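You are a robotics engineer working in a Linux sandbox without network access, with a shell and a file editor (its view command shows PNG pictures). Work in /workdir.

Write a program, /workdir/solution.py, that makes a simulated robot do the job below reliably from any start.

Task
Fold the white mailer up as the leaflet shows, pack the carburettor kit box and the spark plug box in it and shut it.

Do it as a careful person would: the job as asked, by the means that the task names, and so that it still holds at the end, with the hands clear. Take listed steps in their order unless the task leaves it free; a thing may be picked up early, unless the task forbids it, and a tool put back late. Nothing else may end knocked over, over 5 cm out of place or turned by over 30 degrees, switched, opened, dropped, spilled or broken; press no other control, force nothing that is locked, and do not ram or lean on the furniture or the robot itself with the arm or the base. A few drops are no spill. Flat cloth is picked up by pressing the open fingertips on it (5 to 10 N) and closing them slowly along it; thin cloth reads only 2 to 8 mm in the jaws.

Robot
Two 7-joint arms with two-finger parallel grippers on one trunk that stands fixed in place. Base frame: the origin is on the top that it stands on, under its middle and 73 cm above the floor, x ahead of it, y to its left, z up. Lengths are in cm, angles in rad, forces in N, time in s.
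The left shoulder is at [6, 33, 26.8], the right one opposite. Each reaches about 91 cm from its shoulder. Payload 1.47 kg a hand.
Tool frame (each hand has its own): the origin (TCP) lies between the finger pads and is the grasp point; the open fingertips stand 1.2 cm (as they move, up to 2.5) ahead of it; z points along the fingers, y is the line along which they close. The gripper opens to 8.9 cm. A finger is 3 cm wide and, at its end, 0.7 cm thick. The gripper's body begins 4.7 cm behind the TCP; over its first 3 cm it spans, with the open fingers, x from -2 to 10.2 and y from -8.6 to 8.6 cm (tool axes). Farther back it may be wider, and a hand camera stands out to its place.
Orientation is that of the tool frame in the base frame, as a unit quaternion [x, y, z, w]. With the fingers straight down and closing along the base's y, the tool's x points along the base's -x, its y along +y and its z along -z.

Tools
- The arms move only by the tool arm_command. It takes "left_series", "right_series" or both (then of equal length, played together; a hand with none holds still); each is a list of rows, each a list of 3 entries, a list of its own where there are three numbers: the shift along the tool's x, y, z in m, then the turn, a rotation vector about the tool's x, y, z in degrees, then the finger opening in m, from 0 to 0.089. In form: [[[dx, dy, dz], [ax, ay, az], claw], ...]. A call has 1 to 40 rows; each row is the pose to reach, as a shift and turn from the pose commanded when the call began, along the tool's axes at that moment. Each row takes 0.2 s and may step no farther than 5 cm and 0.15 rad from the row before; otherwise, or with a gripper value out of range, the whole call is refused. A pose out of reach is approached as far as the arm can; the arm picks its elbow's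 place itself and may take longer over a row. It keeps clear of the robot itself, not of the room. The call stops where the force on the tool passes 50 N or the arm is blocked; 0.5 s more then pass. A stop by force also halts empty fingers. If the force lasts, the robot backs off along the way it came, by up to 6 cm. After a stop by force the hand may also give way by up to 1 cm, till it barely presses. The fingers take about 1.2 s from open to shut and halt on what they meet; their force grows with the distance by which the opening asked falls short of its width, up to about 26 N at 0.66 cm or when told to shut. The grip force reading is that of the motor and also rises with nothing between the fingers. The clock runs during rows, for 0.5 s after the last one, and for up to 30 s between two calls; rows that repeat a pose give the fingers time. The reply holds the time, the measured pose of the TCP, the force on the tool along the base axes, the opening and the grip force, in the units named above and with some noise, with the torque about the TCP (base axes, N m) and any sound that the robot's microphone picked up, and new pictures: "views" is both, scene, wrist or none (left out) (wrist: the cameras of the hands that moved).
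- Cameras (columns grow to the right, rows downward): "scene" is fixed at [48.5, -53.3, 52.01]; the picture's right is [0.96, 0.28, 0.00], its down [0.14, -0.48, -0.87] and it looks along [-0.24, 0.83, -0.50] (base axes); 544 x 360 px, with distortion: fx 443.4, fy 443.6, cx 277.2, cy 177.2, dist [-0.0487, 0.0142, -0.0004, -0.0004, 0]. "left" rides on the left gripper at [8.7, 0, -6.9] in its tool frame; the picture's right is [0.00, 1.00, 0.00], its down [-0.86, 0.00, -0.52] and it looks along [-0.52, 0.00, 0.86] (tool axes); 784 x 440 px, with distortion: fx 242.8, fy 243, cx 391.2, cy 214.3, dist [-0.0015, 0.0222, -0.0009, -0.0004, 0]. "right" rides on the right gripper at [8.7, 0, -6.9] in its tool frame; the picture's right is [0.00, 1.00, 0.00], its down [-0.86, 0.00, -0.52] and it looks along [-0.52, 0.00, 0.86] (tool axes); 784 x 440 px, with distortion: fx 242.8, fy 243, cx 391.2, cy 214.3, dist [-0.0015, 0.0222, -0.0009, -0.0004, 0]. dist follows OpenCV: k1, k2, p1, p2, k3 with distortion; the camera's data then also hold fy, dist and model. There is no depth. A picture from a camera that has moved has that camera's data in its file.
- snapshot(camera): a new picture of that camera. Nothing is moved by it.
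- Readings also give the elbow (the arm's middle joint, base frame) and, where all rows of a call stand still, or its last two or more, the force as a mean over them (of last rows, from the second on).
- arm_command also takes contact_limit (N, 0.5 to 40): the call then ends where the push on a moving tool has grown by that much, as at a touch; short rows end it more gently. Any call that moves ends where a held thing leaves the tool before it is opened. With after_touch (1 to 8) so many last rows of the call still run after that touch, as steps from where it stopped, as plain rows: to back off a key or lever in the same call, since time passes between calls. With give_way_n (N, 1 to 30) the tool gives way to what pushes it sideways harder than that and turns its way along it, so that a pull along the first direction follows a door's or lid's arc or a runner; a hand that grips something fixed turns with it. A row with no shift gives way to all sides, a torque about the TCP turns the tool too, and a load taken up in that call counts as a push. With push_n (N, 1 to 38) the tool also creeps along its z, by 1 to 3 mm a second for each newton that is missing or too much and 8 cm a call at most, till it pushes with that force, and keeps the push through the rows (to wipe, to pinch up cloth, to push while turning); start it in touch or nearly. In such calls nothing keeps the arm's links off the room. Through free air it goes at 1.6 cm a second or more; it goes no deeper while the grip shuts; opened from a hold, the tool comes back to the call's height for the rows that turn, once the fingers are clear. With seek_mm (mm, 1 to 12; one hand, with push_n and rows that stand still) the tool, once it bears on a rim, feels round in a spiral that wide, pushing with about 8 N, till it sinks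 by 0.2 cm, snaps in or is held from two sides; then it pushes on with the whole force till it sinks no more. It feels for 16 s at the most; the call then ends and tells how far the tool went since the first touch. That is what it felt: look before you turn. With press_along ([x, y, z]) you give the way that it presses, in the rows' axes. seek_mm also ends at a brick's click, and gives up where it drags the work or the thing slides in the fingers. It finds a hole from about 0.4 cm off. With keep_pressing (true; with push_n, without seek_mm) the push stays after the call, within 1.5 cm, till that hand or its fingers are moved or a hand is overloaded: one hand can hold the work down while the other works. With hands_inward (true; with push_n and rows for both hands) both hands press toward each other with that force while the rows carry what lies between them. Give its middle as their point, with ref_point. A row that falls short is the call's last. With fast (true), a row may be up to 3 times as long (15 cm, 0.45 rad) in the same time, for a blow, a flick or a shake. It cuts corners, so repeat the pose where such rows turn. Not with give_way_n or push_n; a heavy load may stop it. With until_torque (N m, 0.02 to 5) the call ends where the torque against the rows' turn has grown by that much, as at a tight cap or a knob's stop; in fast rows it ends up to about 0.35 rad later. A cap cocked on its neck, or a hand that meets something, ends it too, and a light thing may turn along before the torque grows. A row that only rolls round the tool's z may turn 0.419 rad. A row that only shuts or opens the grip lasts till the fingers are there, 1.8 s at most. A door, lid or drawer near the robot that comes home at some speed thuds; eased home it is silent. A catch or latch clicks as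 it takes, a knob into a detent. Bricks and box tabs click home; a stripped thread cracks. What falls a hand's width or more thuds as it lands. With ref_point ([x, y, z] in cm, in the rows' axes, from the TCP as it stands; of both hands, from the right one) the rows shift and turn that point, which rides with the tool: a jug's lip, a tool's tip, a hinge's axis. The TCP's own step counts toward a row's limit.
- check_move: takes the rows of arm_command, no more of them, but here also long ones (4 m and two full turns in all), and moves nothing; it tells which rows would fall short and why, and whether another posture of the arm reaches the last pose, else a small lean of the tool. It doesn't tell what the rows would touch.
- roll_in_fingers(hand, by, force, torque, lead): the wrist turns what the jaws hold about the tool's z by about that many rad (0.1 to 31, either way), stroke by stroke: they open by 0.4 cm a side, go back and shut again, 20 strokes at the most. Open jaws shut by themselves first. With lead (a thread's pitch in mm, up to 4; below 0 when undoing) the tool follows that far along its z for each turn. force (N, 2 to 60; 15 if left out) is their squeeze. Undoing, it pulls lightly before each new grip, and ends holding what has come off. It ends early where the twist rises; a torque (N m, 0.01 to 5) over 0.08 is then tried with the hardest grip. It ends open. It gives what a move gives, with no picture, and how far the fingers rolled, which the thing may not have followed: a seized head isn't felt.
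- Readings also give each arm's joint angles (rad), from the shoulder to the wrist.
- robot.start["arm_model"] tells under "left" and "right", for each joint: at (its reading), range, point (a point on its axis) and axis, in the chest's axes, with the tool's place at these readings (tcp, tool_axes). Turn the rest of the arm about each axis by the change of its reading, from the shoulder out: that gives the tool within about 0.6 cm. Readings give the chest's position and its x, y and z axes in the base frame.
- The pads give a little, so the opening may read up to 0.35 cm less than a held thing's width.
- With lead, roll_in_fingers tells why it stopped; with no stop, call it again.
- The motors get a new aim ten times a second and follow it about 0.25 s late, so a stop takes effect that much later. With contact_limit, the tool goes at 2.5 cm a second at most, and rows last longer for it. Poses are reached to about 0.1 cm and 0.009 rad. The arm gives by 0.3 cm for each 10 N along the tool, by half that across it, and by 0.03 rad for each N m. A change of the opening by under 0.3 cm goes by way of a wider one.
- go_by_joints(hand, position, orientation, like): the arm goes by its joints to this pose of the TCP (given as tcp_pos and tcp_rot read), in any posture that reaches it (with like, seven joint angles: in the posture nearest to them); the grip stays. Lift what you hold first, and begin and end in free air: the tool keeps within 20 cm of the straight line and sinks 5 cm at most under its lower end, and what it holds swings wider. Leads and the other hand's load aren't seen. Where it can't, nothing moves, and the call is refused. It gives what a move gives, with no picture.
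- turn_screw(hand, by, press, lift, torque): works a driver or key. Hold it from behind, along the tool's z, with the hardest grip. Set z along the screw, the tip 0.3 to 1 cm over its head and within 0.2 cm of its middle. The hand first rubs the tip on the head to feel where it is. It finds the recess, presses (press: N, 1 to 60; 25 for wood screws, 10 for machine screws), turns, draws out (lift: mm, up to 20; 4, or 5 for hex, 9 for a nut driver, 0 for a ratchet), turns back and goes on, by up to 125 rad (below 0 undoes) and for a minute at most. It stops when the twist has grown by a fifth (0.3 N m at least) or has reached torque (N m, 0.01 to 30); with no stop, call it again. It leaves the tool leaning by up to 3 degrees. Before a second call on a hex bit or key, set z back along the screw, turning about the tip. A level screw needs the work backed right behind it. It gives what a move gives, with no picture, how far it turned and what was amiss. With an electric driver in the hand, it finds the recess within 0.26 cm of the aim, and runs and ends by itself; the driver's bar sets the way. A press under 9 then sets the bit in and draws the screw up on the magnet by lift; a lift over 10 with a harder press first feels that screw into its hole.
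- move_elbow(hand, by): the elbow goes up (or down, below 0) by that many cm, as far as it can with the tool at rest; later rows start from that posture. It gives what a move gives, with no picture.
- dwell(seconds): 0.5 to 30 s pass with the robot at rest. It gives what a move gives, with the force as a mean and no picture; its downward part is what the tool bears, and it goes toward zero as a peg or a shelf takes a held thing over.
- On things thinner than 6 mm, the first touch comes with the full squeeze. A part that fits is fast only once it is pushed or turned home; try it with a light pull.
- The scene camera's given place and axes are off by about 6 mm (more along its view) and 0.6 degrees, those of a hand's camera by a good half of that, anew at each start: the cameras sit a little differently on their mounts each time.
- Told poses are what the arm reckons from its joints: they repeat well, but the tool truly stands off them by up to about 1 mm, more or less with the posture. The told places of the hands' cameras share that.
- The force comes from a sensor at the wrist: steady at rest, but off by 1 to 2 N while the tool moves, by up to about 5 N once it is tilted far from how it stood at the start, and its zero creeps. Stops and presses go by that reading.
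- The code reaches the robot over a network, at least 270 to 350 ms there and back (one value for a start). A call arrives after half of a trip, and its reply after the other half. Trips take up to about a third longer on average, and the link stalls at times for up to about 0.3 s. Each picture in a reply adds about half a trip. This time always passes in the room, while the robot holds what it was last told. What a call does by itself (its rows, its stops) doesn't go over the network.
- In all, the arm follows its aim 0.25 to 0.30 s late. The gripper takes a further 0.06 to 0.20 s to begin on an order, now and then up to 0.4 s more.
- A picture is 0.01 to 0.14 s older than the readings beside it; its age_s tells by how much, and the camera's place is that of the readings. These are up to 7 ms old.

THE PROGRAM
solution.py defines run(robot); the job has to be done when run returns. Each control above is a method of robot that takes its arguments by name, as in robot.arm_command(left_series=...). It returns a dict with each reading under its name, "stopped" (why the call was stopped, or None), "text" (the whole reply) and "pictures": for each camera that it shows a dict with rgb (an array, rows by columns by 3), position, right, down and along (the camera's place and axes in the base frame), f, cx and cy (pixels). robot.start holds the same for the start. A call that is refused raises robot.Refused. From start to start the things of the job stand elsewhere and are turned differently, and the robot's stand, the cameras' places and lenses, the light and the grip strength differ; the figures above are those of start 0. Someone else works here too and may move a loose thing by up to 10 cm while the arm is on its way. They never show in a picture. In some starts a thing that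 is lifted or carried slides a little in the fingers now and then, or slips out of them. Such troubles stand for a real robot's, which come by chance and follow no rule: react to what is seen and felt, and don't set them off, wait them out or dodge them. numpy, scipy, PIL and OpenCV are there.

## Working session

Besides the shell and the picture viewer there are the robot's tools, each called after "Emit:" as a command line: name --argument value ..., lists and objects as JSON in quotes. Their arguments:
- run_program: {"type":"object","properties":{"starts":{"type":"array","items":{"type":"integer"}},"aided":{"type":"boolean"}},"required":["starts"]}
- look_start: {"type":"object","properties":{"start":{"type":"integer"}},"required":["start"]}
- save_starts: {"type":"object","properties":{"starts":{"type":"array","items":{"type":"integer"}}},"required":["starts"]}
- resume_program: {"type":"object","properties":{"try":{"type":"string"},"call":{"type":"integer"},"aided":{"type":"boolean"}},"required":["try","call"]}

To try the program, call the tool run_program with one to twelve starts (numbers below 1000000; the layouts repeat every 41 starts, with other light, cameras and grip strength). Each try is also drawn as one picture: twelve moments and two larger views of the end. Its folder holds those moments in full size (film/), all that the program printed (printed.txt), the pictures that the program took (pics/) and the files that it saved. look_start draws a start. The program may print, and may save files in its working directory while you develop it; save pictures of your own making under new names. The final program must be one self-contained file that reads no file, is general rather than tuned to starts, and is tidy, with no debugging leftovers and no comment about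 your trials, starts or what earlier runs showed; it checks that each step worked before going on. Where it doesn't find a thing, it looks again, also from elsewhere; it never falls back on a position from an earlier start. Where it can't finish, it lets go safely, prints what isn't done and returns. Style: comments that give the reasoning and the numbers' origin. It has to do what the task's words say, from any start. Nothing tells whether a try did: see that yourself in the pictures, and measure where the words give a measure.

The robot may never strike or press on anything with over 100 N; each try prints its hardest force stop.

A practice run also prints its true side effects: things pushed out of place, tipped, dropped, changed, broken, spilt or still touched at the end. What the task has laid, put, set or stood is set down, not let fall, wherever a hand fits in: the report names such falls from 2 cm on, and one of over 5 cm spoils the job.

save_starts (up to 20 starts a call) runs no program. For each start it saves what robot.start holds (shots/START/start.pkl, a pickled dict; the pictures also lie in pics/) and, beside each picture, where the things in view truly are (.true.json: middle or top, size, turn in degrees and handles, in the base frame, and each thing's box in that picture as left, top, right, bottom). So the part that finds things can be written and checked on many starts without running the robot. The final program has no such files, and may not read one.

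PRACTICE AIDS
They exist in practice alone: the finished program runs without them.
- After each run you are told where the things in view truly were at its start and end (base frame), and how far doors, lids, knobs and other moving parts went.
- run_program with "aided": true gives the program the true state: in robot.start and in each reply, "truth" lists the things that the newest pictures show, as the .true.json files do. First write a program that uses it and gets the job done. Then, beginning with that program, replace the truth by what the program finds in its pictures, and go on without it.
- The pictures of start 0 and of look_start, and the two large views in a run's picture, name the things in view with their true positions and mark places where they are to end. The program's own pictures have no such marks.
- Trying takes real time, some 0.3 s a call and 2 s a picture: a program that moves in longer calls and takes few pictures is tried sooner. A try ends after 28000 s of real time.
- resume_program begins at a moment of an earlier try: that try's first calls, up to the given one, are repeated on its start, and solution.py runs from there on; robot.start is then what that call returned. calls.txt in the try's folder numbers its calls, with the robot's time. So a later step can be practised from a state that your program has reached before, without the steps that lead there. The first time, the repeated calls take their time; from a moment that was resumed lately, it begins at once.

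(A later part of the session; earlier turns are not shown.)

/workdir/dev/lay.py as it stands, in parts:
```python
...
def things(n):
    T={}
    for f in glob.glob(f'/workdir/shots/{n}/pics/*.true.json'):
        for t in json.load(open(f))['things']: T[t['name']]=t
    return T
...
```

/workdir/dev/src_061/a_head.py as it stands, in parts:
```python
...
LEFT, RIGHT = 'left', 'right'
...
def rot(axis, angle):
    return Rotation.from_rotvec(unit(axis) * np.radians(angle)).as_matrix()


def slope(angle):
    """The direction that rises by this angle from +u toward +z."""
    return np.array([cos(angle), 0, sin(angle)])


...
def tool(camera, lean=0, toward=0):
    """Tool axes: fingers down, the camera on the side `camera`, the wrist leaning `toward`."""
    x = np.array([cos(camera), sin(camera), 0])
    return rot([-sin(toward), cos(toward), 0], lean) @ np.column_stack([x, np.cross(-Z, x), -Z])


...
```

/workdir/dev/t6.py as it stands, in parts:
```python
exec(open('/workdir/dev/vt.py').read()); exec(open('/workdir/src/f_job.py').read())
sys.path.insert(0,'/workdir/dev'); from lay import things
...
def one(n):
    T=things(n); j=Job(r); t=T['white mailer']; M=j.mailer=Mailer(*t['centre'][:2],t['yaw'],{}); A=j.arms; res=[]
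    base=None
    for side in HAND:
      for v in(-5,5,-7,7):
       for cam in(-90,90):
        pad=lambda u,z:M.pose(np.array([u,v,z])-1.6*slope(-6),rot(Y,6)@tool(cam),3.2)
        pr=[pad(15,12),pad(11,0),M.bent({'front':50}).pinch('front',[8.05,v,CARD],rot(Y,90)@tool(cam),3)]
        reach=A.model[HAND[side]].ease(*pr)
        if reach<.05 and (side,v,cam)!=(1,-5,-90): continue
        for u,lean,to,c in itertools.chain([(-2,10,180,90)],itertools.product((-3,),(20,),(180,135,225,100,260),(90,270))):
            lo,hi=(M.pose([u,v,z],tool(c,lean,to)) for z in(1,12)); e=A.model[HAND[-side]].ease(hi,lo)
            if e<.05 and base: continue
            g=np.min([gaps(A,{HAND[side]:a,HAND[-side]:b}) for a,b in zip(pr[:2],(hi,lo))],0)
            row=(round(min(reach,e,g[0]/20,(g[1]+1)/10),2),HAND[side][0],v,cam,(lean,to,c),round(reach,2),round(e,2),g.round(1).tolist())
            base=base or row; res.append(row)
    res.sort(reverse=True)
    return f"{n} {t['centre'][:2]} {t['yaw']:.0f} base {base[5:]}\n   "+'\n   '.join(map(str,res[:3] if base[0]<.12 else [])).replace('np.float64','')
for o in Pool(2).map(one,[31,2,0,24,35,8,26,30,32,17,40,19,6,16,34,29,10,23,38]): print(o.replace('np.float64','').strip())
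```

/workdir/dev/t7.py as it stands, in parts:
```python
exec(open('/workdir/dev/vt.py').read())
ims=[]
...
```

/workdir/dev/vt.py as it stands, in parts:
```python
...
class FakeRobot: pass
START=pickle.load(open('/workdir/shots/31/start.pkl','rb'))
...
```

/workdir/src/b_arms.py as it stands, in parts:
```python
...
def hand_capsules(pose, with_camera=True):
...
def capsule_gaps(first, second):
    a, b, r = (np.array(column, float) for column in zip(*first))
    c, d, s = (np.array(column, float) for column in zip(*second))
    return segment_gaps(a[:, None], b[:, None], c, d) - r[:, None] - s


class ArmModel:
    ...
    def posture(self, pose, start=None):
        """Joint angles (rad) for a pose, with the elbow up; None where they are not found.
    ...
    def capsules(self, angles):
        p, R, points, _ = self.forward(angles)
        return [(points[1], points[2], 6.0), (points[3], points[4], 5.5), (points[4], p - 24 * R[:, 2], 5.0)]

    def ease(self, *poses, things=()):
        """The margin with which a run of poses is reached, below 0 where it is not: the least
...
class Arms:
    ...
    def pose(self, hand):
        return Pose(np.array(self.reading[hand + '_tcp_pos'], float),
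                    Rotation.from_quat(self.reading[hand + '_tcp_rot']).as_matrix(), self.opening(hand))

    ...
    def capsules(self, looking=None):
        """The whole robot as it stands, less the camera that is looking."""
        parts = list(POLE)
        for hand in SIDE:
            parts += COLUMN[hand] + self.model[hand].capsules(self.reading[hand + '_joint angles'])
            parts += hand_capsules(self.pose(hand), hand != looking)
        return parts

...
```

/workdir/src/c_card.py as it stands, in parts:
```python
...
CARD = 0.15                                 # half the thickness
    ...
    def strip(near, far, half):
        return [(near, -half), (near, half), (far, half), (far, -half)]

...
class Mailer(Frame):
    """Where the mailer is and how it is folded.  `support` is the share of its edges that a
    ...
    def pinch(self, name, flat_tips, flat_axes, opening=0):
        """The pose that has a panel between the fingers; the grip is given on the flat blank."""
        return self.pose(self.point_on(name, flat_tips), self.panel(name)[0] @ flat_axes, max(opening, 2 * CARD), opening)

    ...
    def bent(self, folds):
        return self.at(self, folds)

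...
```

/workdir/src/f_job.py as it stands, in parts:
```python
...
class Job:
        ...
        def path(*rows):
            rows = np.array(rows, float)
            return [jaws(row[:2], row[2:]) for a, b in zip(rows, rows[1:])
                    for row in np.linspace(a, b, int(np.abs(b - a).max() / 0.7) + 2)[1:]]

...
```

```bash
cd /workdir; time python dev/t6.py 2>&1 | cut -c1-170; python - <<'E'
import sys; sys.path.insert(0,'dev')
from lay import things
for n in range(41):
    T=things(n); t=T['white mailer']
    print(n,t['centre'][:2],round(t['yaw']),'|',' '.join(f"{k[:5]}{[round(x) for x in v['centre'][:2]]}/{round(v.get('yaw',0))}" for k,v in T.items() if not k.startswith('white')))
E
```

```text
31 [23.3, 5.2] 119 base ((0.66), (0.44), [6.1, 0.7])
2 [26.8, 2.5] 100 base ((0.93), (0.43), [4.5, 0.7])
0 [24.9, 16.9] 79 base ((0.58), (0.71), [0.6, 0.7])
   ((0.35), 'l', -7, 90, (20, 225, 90), (0.62), (0.67), [7.0, 2.5])
   ((0.35), 'l', -7, -90, (20, 225, 90), (0.61), (0.67), [7.0, 2.5])
   ((0.33), 'l', -5, 90, (20, 225, 90), (0.58), (0.67), [6.6, 2.5])
24 [23.2, 19.5] 55 base ((0.46), (0.35), [-1.5, 0.7])
   ((0.17), 'l', -7, 90, (20, 260, 270), (0.48), (0.32), [3.3, 1.5])
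   ((0.17), 'l', -7, 90, (20, 260, 90), (0.48), (0.41), [3.3, 1.5])
   ((0.17), 'l', -7, -90, (20, 260, 270), (0.48), (0.32), [3.3, 1.5])
35 [15.6, 7.8] 62 base ((0.64), (0.01), [1.4, 0.7])
   ((0.22), 'r', 5, 90, (20, 260, 90), (0.86), (0.22), [5.2, 1.5])
   ((0.22), 'l', 5, 90, (20, 260, 90), (0.48), (0.38), [4.3, 1.5])
   ((0.22), 'l', 5, -90, (20, 260, 90), (0.48), (0.38), [4.3, 1.5])
8 [22.2, 23.9] 71 base ((0.36), (0.15), [-0.9, 0.7])
   ((0.26), 'l', -5, 90, (20, 225, 270), (0.36), (0.26), [5.2, 2.5])
   ((0.26), 'l', -5, -90, (20, 225, 270), (0.36), (0.26), [5.2, 2.5])
   ((0.25), 'l', -5, 90, (20, 225, 90), (0.36), (0.26), [4.9, 2.5])
26 [26.2, 21.4] 64 base ((0.51), (0.5), [-1.5, 0.7])
   ((0.24), 'l', -7, 90, (20, 225, 270), (0.53), (0.45), [4.7, 2.5])
   ((0.24), 'l', -7, 90, (20, 225, 90), (0.53), (0.45), [4.7, 2.5])
   ((0.24), 'l', -7, -90, (20, 225, 270), (0.53), (0.45), [4.7, 2.5])
30 [20.0, 26.6] 103 base ((0.25), (-0.01), [1.3, 0.7])
   ((0.25), 'l', -5, 90, (20, 260, 270), (0.25), (0.57), [5.4, 1.5])
   ((0.25), 'l', -5, -90, (20, 260, 270), (0.25), (0.57), [5.4, 1.5])
   ((0.25), 'l', -7, 90, (20, 260, 270), (0.29), (0.61), [5.7, 1.5])
32 [22.5, 28.1] 71 base ((0.3), (-0.15), [-1.9, 0.7])
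   ((0.17), 'l', -7, 90, (20, 260, 270), (0.31), (0.26), [3.4, 1.5])
   ((0.17), 'l', -7, 90, (20, 260, 90), (0.31), (0.33), [3.4, 1.5])
   ((0.17), 'l', -7, -90, (20, 260, 270), (0.31), (0.26), [3.4, 1.5])
17 [26.6, -1.1] 62 base ((1.16), (0.42), [0.3, 0.7])
   ((0.41), 'r', -5, 90, (20, 180, 270), (0.52), (0.5), [10.2, 3.1])
   ((0.41), 'r', -5, -90, (20, 180, 270), (0.5), (0.5), [10.2, 3.1])
   ((0.41), 'r', -7, 90, (20, 180, 270), (0.46), (0.48), [10.0, 3.1])
40 [20.3, 5.5] 62 base ((0.8), (0.26), [1.0, 0.7])
   ((0.25), 'r', -7, 90, (20, 100, 270), (0.46), (0.25), [8.9, 1.5])
   ((0.25), 'r', -7, 90, (20, 100, 90), (0.46), (0.25), [8.9, 1.5])
   ((0.25), 'r', -7, -90, (20, 100, 270), (0.28), (0.25), [8.9, 1.5])
19 [20.1, 5.8] 69 base ((0.78), (0.24), [1.8, 0.7])
   ((0.29), 'l', 5, 90, (20, 225, 270), (0.59), (0.36), [5.8, 2.5])
   ((0.29), 'l', 5, 90, (20, 225, 90), (0.59), (0.47), [5.8, 2.5])
   ((0.29), 'l', 5, -90, (20, 225, 270), (0.59), (0.36), [5.8, 2.5])
6 [15.7, -2.4] 89 base ((0.88), (0.18), [5.2, 0.7])
16 [14.6, 13.4] 119 base ((0.25), (0.31), [5.9, 0.7])
34 [20.3, 24.3] 104 base ((0.28), (0.11), [1.9, 0.7])
   ((0.31), 'l', -7, 90, (20, 225, 90), (0.33), (0.4), [6.2, 2.5])
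   ((0.31), 'l', -7, -90, (20, 225, 90), (0.33), (0.4), [6.2, 2.5])
   ((0.25), 'l', -5, 90, (20, 260, 270), (0.29), (0.64), [5.9, 1.5])
29 [19.4, -3.2] 91 base ((0.97), (0.17), [5.1, 0.7])
10 [14.8, -1.2] -80 base ((-0.56), (0.47), [4.6, 0.7])
   ((-0.56), 'l', -5, -90, (20, 260, 270), (-0.56), (0.6), [0.8, 1.5])
   ((-0.56), 'l', -5, -90, (20, 260, 90), (-0.56), (0.26), [0.8, 1.5])
   ((-0.56), 'l', -5, -90, (20, 225, 270), (-0.56), (0.67), [4.7, 2.5])
23 [9.6, 15.1] -82 base ((-0.13), (0.15), [3.6, 0.7])
   ((0.05), 'l', 5, -90, (20, 225, 270), (0.05), (0.34), [4.8, 2.5])
   ((0.05), 'l', 5, -90, (20, 225, 90), (0.05), (0.36), [4.8, 2.5])
   ((0.05), 'l', 5, -90, (20, 180, 270), (0.05), (0.61), [8.4, 3.1])
38 [15.4, 14.7] -61 base ((-0.02), (0.32), [2.5, 0.7])
   ((-0.02), 'l', -5, -90, (20, 180, 90), (-0.02), (0.42), [5.9, 3.1])
   ((-0.02), 'l', -5, -90, (20, 135, 270), (-0.02), (0.06), [3.0, 2.5])
   ((-0.02), 'l', -5, -90, (20, 135, 90), (-0.02), (0.49), [7.0, 2.5])
0 [24.9, 16.9] 79 | carbu[8, 48]/-175 spark[33, -6]/-177 blue [2, 80]/0 washi[2, 78]/90
1 [26.4, 7.4] 118 | carbu[23, 39]/-95 spark[24, -28]/97
2 [26.8, 2.5] 100 | carbu[21, 33]/-119 spark[30, -39]/143
3 [20.8, 11.8] 103 | carbu[29, 39]/-174 spark[19, -27]/57 blue [2, 60]/0 washi[2, 58]/90 hand [-31, 56]/90
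4 [28.1, 12.8] 70 | carbu[26, 45]/24 spark[20, -16]/101 blue [2, 65]/0 washi[2, 63]/90
5 [27.7, 17.8] 76 | carbu[29, 47]/120 spark[16, -20]/139 blue [2, 70]/0 washi[2, 68]/90
6 [15.7, -2.4] 89 | carbu[17, 30]/-77 spark[22, -38]/66
7 [21.2, 17.7] 113 | carbu[6, 47]/47 spark[27, -19]/45 blue [2, 80]/0 washi[2, 78]/90
8 [22.2, 23.9] 71 | carbu[15, 54]/-94 spark[27, -8]/40 blue [2, 80]/0 washi[2, 78]/90 hand [-31, 76]/90
9 [25.4, 5.2] 100 | carbu[25, 39]/109 spark[7, -18]/77
10 [14.8, -1.2] -80 | carbu[21, -32]/37 spark[23, 43]/4 leafl[52, 5]/-85 greas[67, -39]/-90
11 [21.6, 22.6] 117 | carbu[14, 57]/-40 spark[15, -15]/-175 blue [2, 80]/0 washi[2, 78]/90
12 [25.7, 4.9] 93 | carbu[25, 33]/-18 spark[17, -29]/-62
13 [30.9, 1.8] 87 | carbu[17, 24]/7 spark[11, -17]/167
14 [28.6, 19.9] 74 | carbu[5, 50]/-151 spark[18, -10]/7 blue [2, 80]/0 washi[2, 78]/90
15 [30.8, 9.9] 103 | carbu[23, 38]/-117 spark[20, -34]/32
16 [14.6, 13.4] 119 | carbu[22, 46]/-9 spark[22, -26]/-13 blue [-3, 65]/0 washi[-2, 63]/90
17 [26.6, -1.1] 62 | carbu[31, 38]/-19 spark[32, -24]/121
18 [25.1, 11.5] 105 | carbu[23, 40]/114 blue [-3, 65]/0 washi[-2, 63]/90
19 [20.1, 5.8] 69 | carbu[19, 30]/46 spark[21, -26]/42
20 [21.0, 15.8] 100 | carbu[32, 57]/-19 spark[6, -19]/-138
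21 [21.6, 7.7] 111 | carbu[23, 40]/-17 spark[12, -22]/116 blue [-3, 65]/0 washi[-2, 63]/90
22 [22.2, 12.2] 86 | carbu[14, 50]/30 blue [-3, 75]/0 washi[-2, 73]/90
23 [9.6, 15.1] -82 | carbu[27, -2]/13 spark[6, 66]/146 leafl[52, 22]/-99 greas[67, -19]/-90 blue [30, 104]/-90
24 [23.2, 19.5] 55 | carbu[25, 45]/-118 spark[10, -20]/-119 blue [2, 70]/0 washi[2, 68]/90
25 [22.6, 16.9] 121 | carbu[18, 48]/-163 spark[23, -9]/17 blue [-3, 75]/0 washi[-2, 73]/90
26 [26.2, 21.4] 64 | carbu[16, 46]/65 spark[17, -21]/-52 blue [2, 70]/0 washi[2, 68]/90
27 [25.7, 6.8] 129 | carbu[20, 35]/-5 spark[16, -27]/-57
28 [20.3, 9.1] 122 | carbu[24, 30]/-94 spark[20, -22]/35
29 [19.4, -3.2] 91 | carbu[29, 37]/-117 spark[34, -21]/41
30 [20.0, 26.6] 103 | carbu[4, 54]/-136 spark[18, -15]/-13 blue [-8, 80]/0 washi[-8, 78]/90
31 [23.3, 5.2] 119 | carbu[17, 38]/-52 spark[26, -34]/-84 blue [-3, 65]/0 washi[-2, 63]/90
32 [22.5, 28.1] 71 | carbu[21, 55]/125 spark[15, -1]/100 blue [2, 80]/0 washi[2, 78]/90
33 [21.5, 17.9] 82 | carbu[20, 54]/-68 spark[20, -19]/175 blue [-3, 70]/0 washi[-2, 68]/90
34 [20.3, 24.3] 104 | carbu[21, 59]/94 spark[12, -10]/79 blue [-3, 75]/0 washi[-2, 73]/90
35 [15.6, 7.8] 62 | carbu[18, 49]/-85 spark[19, -28]/137 blue [-3, 65]/0 washi[-2, 63]/90
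36 [29.7, 3.6] 105 | carbu[14, 23]/115 spark[16, -26]/-64
37 [22.7, 13.4] 82 | carbu[28, 46]/134 spark[12, -19]/24 blue [-3, 75]/0 washi[-2, 73]/90
38 [15.4, 14.7] -61 | carbu[13, -8]/166 spark[14, 61]/-87 leafl[52, 16]/-99 greas[67, -19]/-90
39 [20.9, 6.9] 88 | carbu[35, 35]/178 spark[26, -22]/90
40 [20.3, 5.5] 62 | carbu[19, 33]/99 spark[18, -21]/-115 blue [2, 70]/0 washi[2, 68]/90
real	1m6.615s
user	2m7.711s
sys	0m0.109s
```

View /workdir/dev/lay.png

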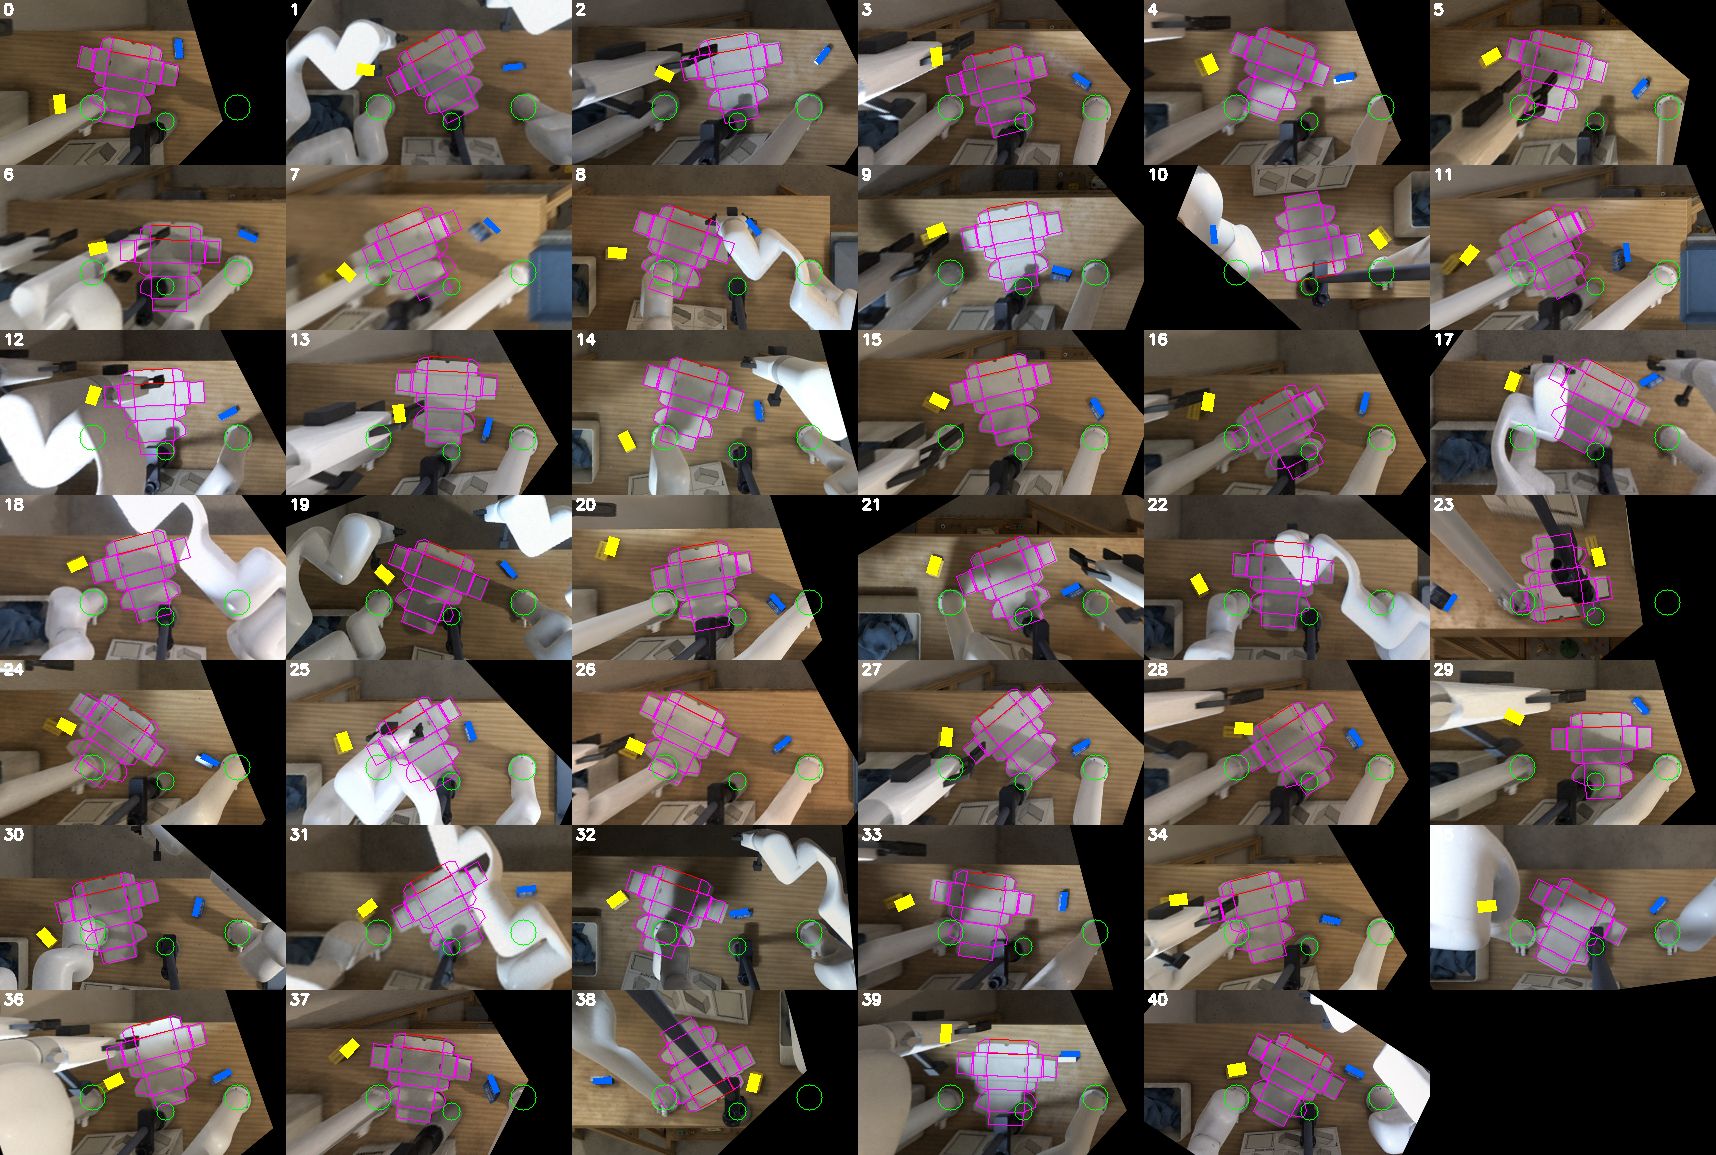

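```bash
cd /workdir/dev; cat > t8.py <<'E'
exec(open('/workdir/dev/vt.py').read()); exec(open('/workdir/src/f_job.py').read())
sys.path.insert(0,'/workdir/dev'); from lay import things
r=FakeRobot(); r.start=START
from multiprocessing import Pool
def gaps(A,P):
    C={}
    for h,p in P.items():
        q=A.model[h].posture(p)
        if q is None: return -9,-9
        C[h]=(A.model[h].capsules(q),hand_capsules(p))
    (a,b),(c,d)=C.values()
    return min(capsule_gaps(a,c+d).min(),capsule_gaps(b,c).min()),capsule_gaps(b,d).min()
def one(n):
    T=things(n); j=Job(r); t=T['white mailer']; M=j.mailer=Mailer(*t['centre'][:2],t['yaw'],{}); A=j.arms; res=[]
    v=-5;cam=-90
    pad=lambda u,z:M.pose(np.array([u,v,z])-1.6*slope(-6),rot(Y,6)@tool(cam),3.2)
    pr=[pad(15,12),pad(11,0),M.bent({'front':50}).pinch('front',[8.05,v,CARD],rot(Y,90)@tool(cam),3)]
    reach=A.model[LEFT].ease(*pr)
    for u,lean,to,c in itertools.chain([(-2,10,180,90)],itertools.product((-3,),(20,30),(180,225,250,275),(90,270))):
        lo,hi=(M.pose([u,v,z],tool(c,lean,to)) for z in(1,12)); e=A.model[RIGHT].ease(hi,lo)
        g=np.min([gaps(A,{LEFT:a,RIGHT:b}) for a,b in zip(pr[:2],(hi,lo))],0)
        row=(round(min(reach,e,g[0]/20,(g[1]+1)/10),2),(lean,to,c),round(e,2),g.round(1).tolist())
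        res.append(row)
        if len(res)==1 and row[0]>.15: break
    res.sort(reverse=True)
    return f"{n} {t['centre'][:2]} {t['yaw']:.0f} r{reach:.2f} "+' '.join(map(str,res[:2])).replace('np.float64','')
for o in Pool(2).map(one,[n for n in range(41) if n not in(10,23,38)]): print(o.replace('np.float64','').strip())
E
time python t8.py
```

```text
0 [24.9, 16.9] 79 r0.58 ((0.39), (30, 225, 270), (0.42), [7.8, 3.7]) ((0.39), (30, 225, 90), (0.42), [7.8, 3.7])
1 [26.4, 7.4] 118 r0.71 ((0.17), (10, 180, 90), (0.55), [5.5, 0.7])
2 [26.8, 2.5] 100 r0.93 ((0.17), (10, 180, 90), (0.43), [4.5, 0.7])
3 [20.8, 11.8] 103 r0.52 ((0.17), (10, 180, 90), (0.64), [4.0, 0.7])
4 [28.1, 12.8] 70 r0.77 ((0.34), (30, 225, 270), (0.5), [6.8, 3.7]) ((0.34), (30, 225, 90), (0.5), [6.8, 3.7])
5 [27.7, 17.8] 76 r0.64 ((0.38), (30, 250, 270), (0.42), [8.7, 2.8]) ((0.38), (30, 250, 90), (0.63), [8.7, 2.8])
6 [15.7, -2.4] 89 r0.88 ((0.17), (10, 180, 90), (0.18), [5.2, 0.7])
7 [21.2, 17.7] 113 r0.38 ((0.17), (10, 180, 90), (0.65), [3.8, 0.7])
8 [22.2, 23.9] 71 r0.36 ((0.3), (30, 250, 270), (0.5), [6.0, 2.8]) ((0.3), (30, 250, 90), (0.41), [6.0, 2.8])
9 [25.4, 5.2] 100 r0.82 ((0.17), (10, 180, 90), (0.49), [4.2, 0.7])
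11 [21.6, 22.6] 117 r0.32 ((0.32), (30, 250, 270), (0.7), [10.9, 2.8]) ((0.32), (30, 250, 90), (0.7), [10.2, 2.8])
12 [25.7, 4.9] 93 r0.87 ((0.17), (10, 180, 90), (0.5), [3.5, 0.7])
13 [30.9, 1.8] 87 r1.12 ((0.45), (30, 180, 90), (0.45), [9.6, 4.5]) ((0.37), (20, 180, 90), (0.48), [7.4, 3.1])
14 [28.6, 19.9] 74 r0.63 ((0.38), (30, 250, 270), (0.47), [8.3, 2.8]) ((0.38), (30, 250, 90), (0.72), [8.3, 2.8])
15 [30.8, 9.9] 103 r0.86 ((0.17), (10, 180, 90), (0.71), [3.3, 0.7])
16 [14.6, 13.4] 119 r0.25 ((0.17), (10, 180, 90), (0.31), [5.9, 0.7])
17 [26.6, -1.1] 62 r1.16 ((0.27), (30, 180, 270), (0.27), [5.6, 4.5]) ((0.27), (30, 180, 90), (0.27), [5.6, 4.5])
18 [25.1, 11.5] 105 r0.64 ((0.17), (10, 180, 90), (0.68), [3.8, 0.7])
19 [20.1, 5.8] 69 r0.78 ((0.14), (20, 275, 90), (0.14), [4.9, 1.1]) ((0.12), (30, 275, 90), (0.12), [8.1, 1.9])
20 [21.0, 15.8] 100 r0.46 ((0.38), (30, 250, 90), (0.43), [10.3, 2.8]) ((0.37), (20, 180, 90), (0.37), [8.2, 3.1])
21 [21.6, 7.7] 111 r0.60 ((0.17), (10, 180, 90), (0.51), [5.2, 0.7])
22 [22.2, 12.2] 86 r0.61 ((0.35), (20, 225, 90), (0.39), [8.0, 2.5]) ((0.34), (20, 180, 90), (0.34), [7.2, 3.1])
24 [23.2, 19.5] 55 r0.46 ((0.28), (30, 275, 270), (0.51), [5.6, 1.9]) ((0.28), (30, 275, 90), (0.56), [5.6, 1.9])
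25 [22.6, 16.9] 121 r0.40 ((0.17), (10, 180, 90), (0.82), [4.4, 0.7])
26 [26.2, 21.4] 64 r0.51 ((0.32), (30, 225, 270), (0.32), [6.5, 3.7]) ((0.32), (30, 225, 90), (0.32), [6.5, 3.7])
27 [25.7, 6.8] 129 r0.63 ((0.17), (10, 180, 90), (0.53), [6.6, 0.7])
28 [20.3, 9.1] 122 r0.47 ((0.17), (10, 180, 90), (0.53), [6.1, 0.7])
29 [19.4, -3.2] 91 r0.97 ((0.17), (10, 180, 90), (0.17), [5.1, 0.7])
30 [20.0, 26.6] 103 r0.25 ((0.25), (30, 275, 270), (0.63), [7.7, 1.9]) ((0.25), (30, 275, 90), (0.53), [7.3, 1.9])
31 [23.3, 5.2] 119 r0.66 ((0.17), (10, 180, 90), (0.44), [6.1, 0.7])
32 [22.5, 28.1] 71 r0.30 ((0.27), (30, 275, 90), (0.33), [5.5, 1.9]) ((0.2), (30, 250, 270), (0.2), [5.4, 2.8])
33 [21.5, 17.9] 82 r0.46 ((0.35), (20, 225, 90), (0.45), [7.1, 2.5]) ((0.28), (20, 250, 90), (0.63), [6.1, 1.8])
34 [20.3, 24.3] 104 r0.28 ((0.28), (30, 275, 270), (0.71), [8.1, 1.9]) ((0.28), (30, 275, 90), (0.7), [8.0, 1.9])
35 [15.6, 7.8] 62 r0.64 ((0.01), (10, 180, 90), (0.01), [1.4, 0.7]) ((-0.29), (20, 275, 270), (-0.29), [1.1, 1.1])
36 [29.7, 3.6] 105 r0.96 ((0.17), (10, 180, 90), (0.5), [4.5, 0.7])
37 [22.7, 13.4] 82 r0.60 ((0.35), (20, 225, 90), (0.46), [7.5, 2.5]) ((0.32), (20, 180, 90), (0.32), [6.6, 3.1])
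39 [20.9, 6.9] 88 r0.71 ((0.17), (10, 180, 90), (0.39), [3.4, 0.7])
40 [20.3, 5.5] 62 r0.80 ((0.06), (20, 180, 90), (0.06), [3.6, 3.1]) ((0.05), (30, 275, 90), (0.05), [7.8, 1.9])
real	0m9.110s
user	0m16.745s
sys	0m0.113s
```

```bash
cd /workdir; ls dev; grep -il drag dev/* runs/*/solution.py runs/*/printed.txt 2>/dev/null | head; ls runs/001* runs/062_start2; ls runs | head -30 | tr '\n' ' '
```

```text
base.py
c1.py
c2.py
c3.py
e1.py
e10.py
e11.py
e12.py
e13.py
e14.py
e2.py
e3.py
e4.py
e5.py
e6.py
e7.py
e8.py
e9.py
ed.py
exp1.py
geo.py
h.py
lay.png
lay.py
m.py
m_054.py
mk.py
mk.sh
mont.py
pr.sh
src_061
st.py
t1.py
t2.py
t3.py
t4.py
t5.py
t6.py
t7.py
t8.py
tools.py
v.png
vt.py
x1.py
dev/e4.py
dev/m.py
dev/m_054.py
runs/013_start29/solution.py
runs/014_start12/solution.py
runs/033_start31/solution.py
runs/034_start31/solution.py
runs/035_start31/solution.py
runs/036_start31/solution.py
runs/037_start31/solution.py
runs/062_start2:
calls.txt
data.pkl
film
film.png
log.txt
pics
printed.txt
solution.py
states.pkl
004_start10 005_start13 006_start29 007_start29 008_start12 009_start12 010_start12 011_start12 012_start12 013_start29 014_start12 015_start12 016_start12 017_start12 018_start13 019_start13 020_start13 021_start13 022_start13 023_start13 024_start13 025_start13 026_start13 027_start13 028_start13 029_start13 030_start13 031_start13 032_start13 033_start31 ls: cannot access 'runs/001*': No such file or directory
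```

```bash
cd /workdir; cat dev/e4.py | head -50; cat runs/013_start29/printed.txt | cut -c1-200 | head -30; echo; cat runs/014_start12/printed.txt | cut -c1-200 | head -30
```

```text
def run(robot):
    b=Bot(robot); M=Frame([25.7,4.9],93)
    b.go('left',([30,40,30],DOWN))
    sg=-1
    for H,w,z,step in ((hand(180),0,0.1,0.6),(hand(180),0,-0.3,0.6),(hand(180),0,-0.3,2.0),(hand(180),8,-0.5,0.6),(hand(180,20,0),0,0.4,0.6),(hand(180,20,270),0,0.1,0.6),(hand(180),3,-0.3,0.6)):
        a=[-3,2.5*-sg,0]; c=[-3,2.5*sg,0]
        b.go('right',M.at(a+3*Z,H,w),M.at(a+1.3*Z,H,w),(None,),(None,),(None,),(None,),(None,))
        r=b.go('right',M.at(a+z*Z,H,w),(None,),(None,),step=0.3); show(b,M,'right','press')
        r=b.go('right',M.at(c+z*Z,H,w),step=step,views='wrist'); show(b,M,'right','drag'); angles(r)
        b.go('right',M.at(c+3*Z,H,w))
        sg=-sg
    H=hand(180); w=8
    b.go('right',M.at([-3,0,2],H,w),(None,),(None,),(None,),(None,))
    b.go('right',M.at([-3,0,-0.5],H,w),step=0.3)
    r=b.go('right',M.at([-3,0,-0.5],hand(150),w),astep=0.1,views='wrist'); show(b,M,'right','turn'); angles(r)
    b.go('right',M.at([-3,0,5],H,w))
press right t 7.3 tip [2.07 0.04 0.32] F [-0.8 -0.7  5.3] w 8.09 
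 |  | [19.4, -3.2, 0.2] 91.0 tilt 0
drag right t 10.3 tip [7.04 3.03 0.33] F [-2.5 -0.8  6.7] w 8.11 
 |  | [23.0, -1.9, 0.2] 93.0 tilt 0
turn right t 14.2 tip [7.15 3.1  0.32] F [-0.  -0.7  6.4] w 8.09 
 |  | [22.9, -1.8, 0.2] 92.0 tilt 0
turn right t 18.4 tip [7.28 3.12 0.19] F [ 1.5 -0.2  7.4] w 8.19 
 |  | [22.9, -1.8, 0.2] 92.0 tilt 0
drag right t 21.9 tip [ 4.25 -2.72  0.29] F [1.8 2.1 6.4] w 8.11 
 |  | [20.8, -4.6, 0.2] 92.0 tilt 0
STOP stopped in row 3 (right hand): the held thing left the tool; the commanded pose is now the
 right t 26.4 p [29.73 -0.08 24.96] err [-0.27 -0.08 -0.04] aerr 0.3 F [-1.0, 0.9, 0.6] open 8.01 q [1.016, 0.693, -0.641, 1.468, 0.852, 2.375, -2.756]
 right t 28.5 p [ 29.74 -14.23  21.82] err [-0.26 -0.23 -0.18] aerr 0.4 F [-0.7, 0.1, -0.2] open 8.01 q [0.824, 0.513, -0.562, 1.799, 0.483, 2.232, -3.019]
 right t 31.0 p [29.7  13.75 21.91] err [-0.3  -0.25 -0.09] aerr 0.4 F [-0.4, 0.5, 0.1] open 8.01 q [0.874, 1.009, -0.316, 0.946, 1.094, 2.295, -2.354]

press right t 8.0 tip [-3.04  2.54  0.35] F [-1.5 -1.8  5.8] w 0.0 
drag right t 10.7 tip [-3.06 -2.45  0.37] F [-0.5  2.2  5.4] w 0.0 
 |  | [26.0, 3.2, 0.2] 92.0 tilt 0
press right t 16.7 tip [-3.   -2.46  0.32] F [-3.2 -5.4 15.5] w 0.0 
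STOP stopped in row 7 (right hand): the force on the tool passed its limit at 50 N (the reading
drag right t 18.7 tip [-2.86  0.28  0.37] F [-0.  -0.7  1.7] w 0.0 
 |  | [26.0, 4.8, 0.2] 93.0 tilt 0
press right t 24.6 tip [-2.93  2.62  0.34] F [-2.8 -5.5 13.3] w 0.0 
drag right t 26.0 tip [-2.84 -1.83  0.36] F [-0.4  4.9 10.2] w 0.0 
 |  | [26.4, 2.5, 0.2] 93.0 tilt 0
press right t 32.5 tip [-2.94 -2.36  0.32] F [-4.6 -4.9 19.9] w 8.23 
STOP stopped in row 4 (right hand): the force on the tool passed its limit at 50 N (the reading
drag right t 34.0 tip [-2.85 -1.36  0.34] F [-1.2  0.6  3.8] w 7.88 
 | low=1 | [26.4, 2.9, 0.2] 92.0 tilt 0
press right t 40.4 tip [-2.86  2.47  0.85] F [-2.8 -4.4 14.5] w 0.0 
drag right t 43.1 tip [-2.76 -2.14  0.85] F [-0.3  3.2 10.7] w 0.0 
 |  | [26.8, 0.2, 0.2] 92.0 tilt 0
press right t 49.2 tip [-3.02 -2.6   0.42] F [-2.7 -3.5 13. ] w 0.0 
STOP stopped in row 2 (right hand): the force on the tool passed its limit at 50 N (the reading
drag right t 50.4 tip [-2.95 -2.47  0.49] F [-0.4 -0.5  3.1] w 0.0 
 |  | [26.8, 0.3, 0.2] 92.0 tilt 0
press right t 57.4 tip [-2.98  2.63  0.37] F [-3.  -4.9 16.6] w 3.04 
RESUME 4
drag right t 61.7 tip [-2.8  -2.27  0.36] F [-0.7 -0.1 13.7] w 2.69 
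 |  | [27.1, -1.1, 0.2] 92.0 tilt 0
RESUME 4
turn right t 72.4 tip [-2.7   0.27  0.24] F [ 1.  -1.6 14.6] w 8.23 
 |  | [26.5, -1.2, 0.2] 88.0 tilt 0
RESUME 3
```

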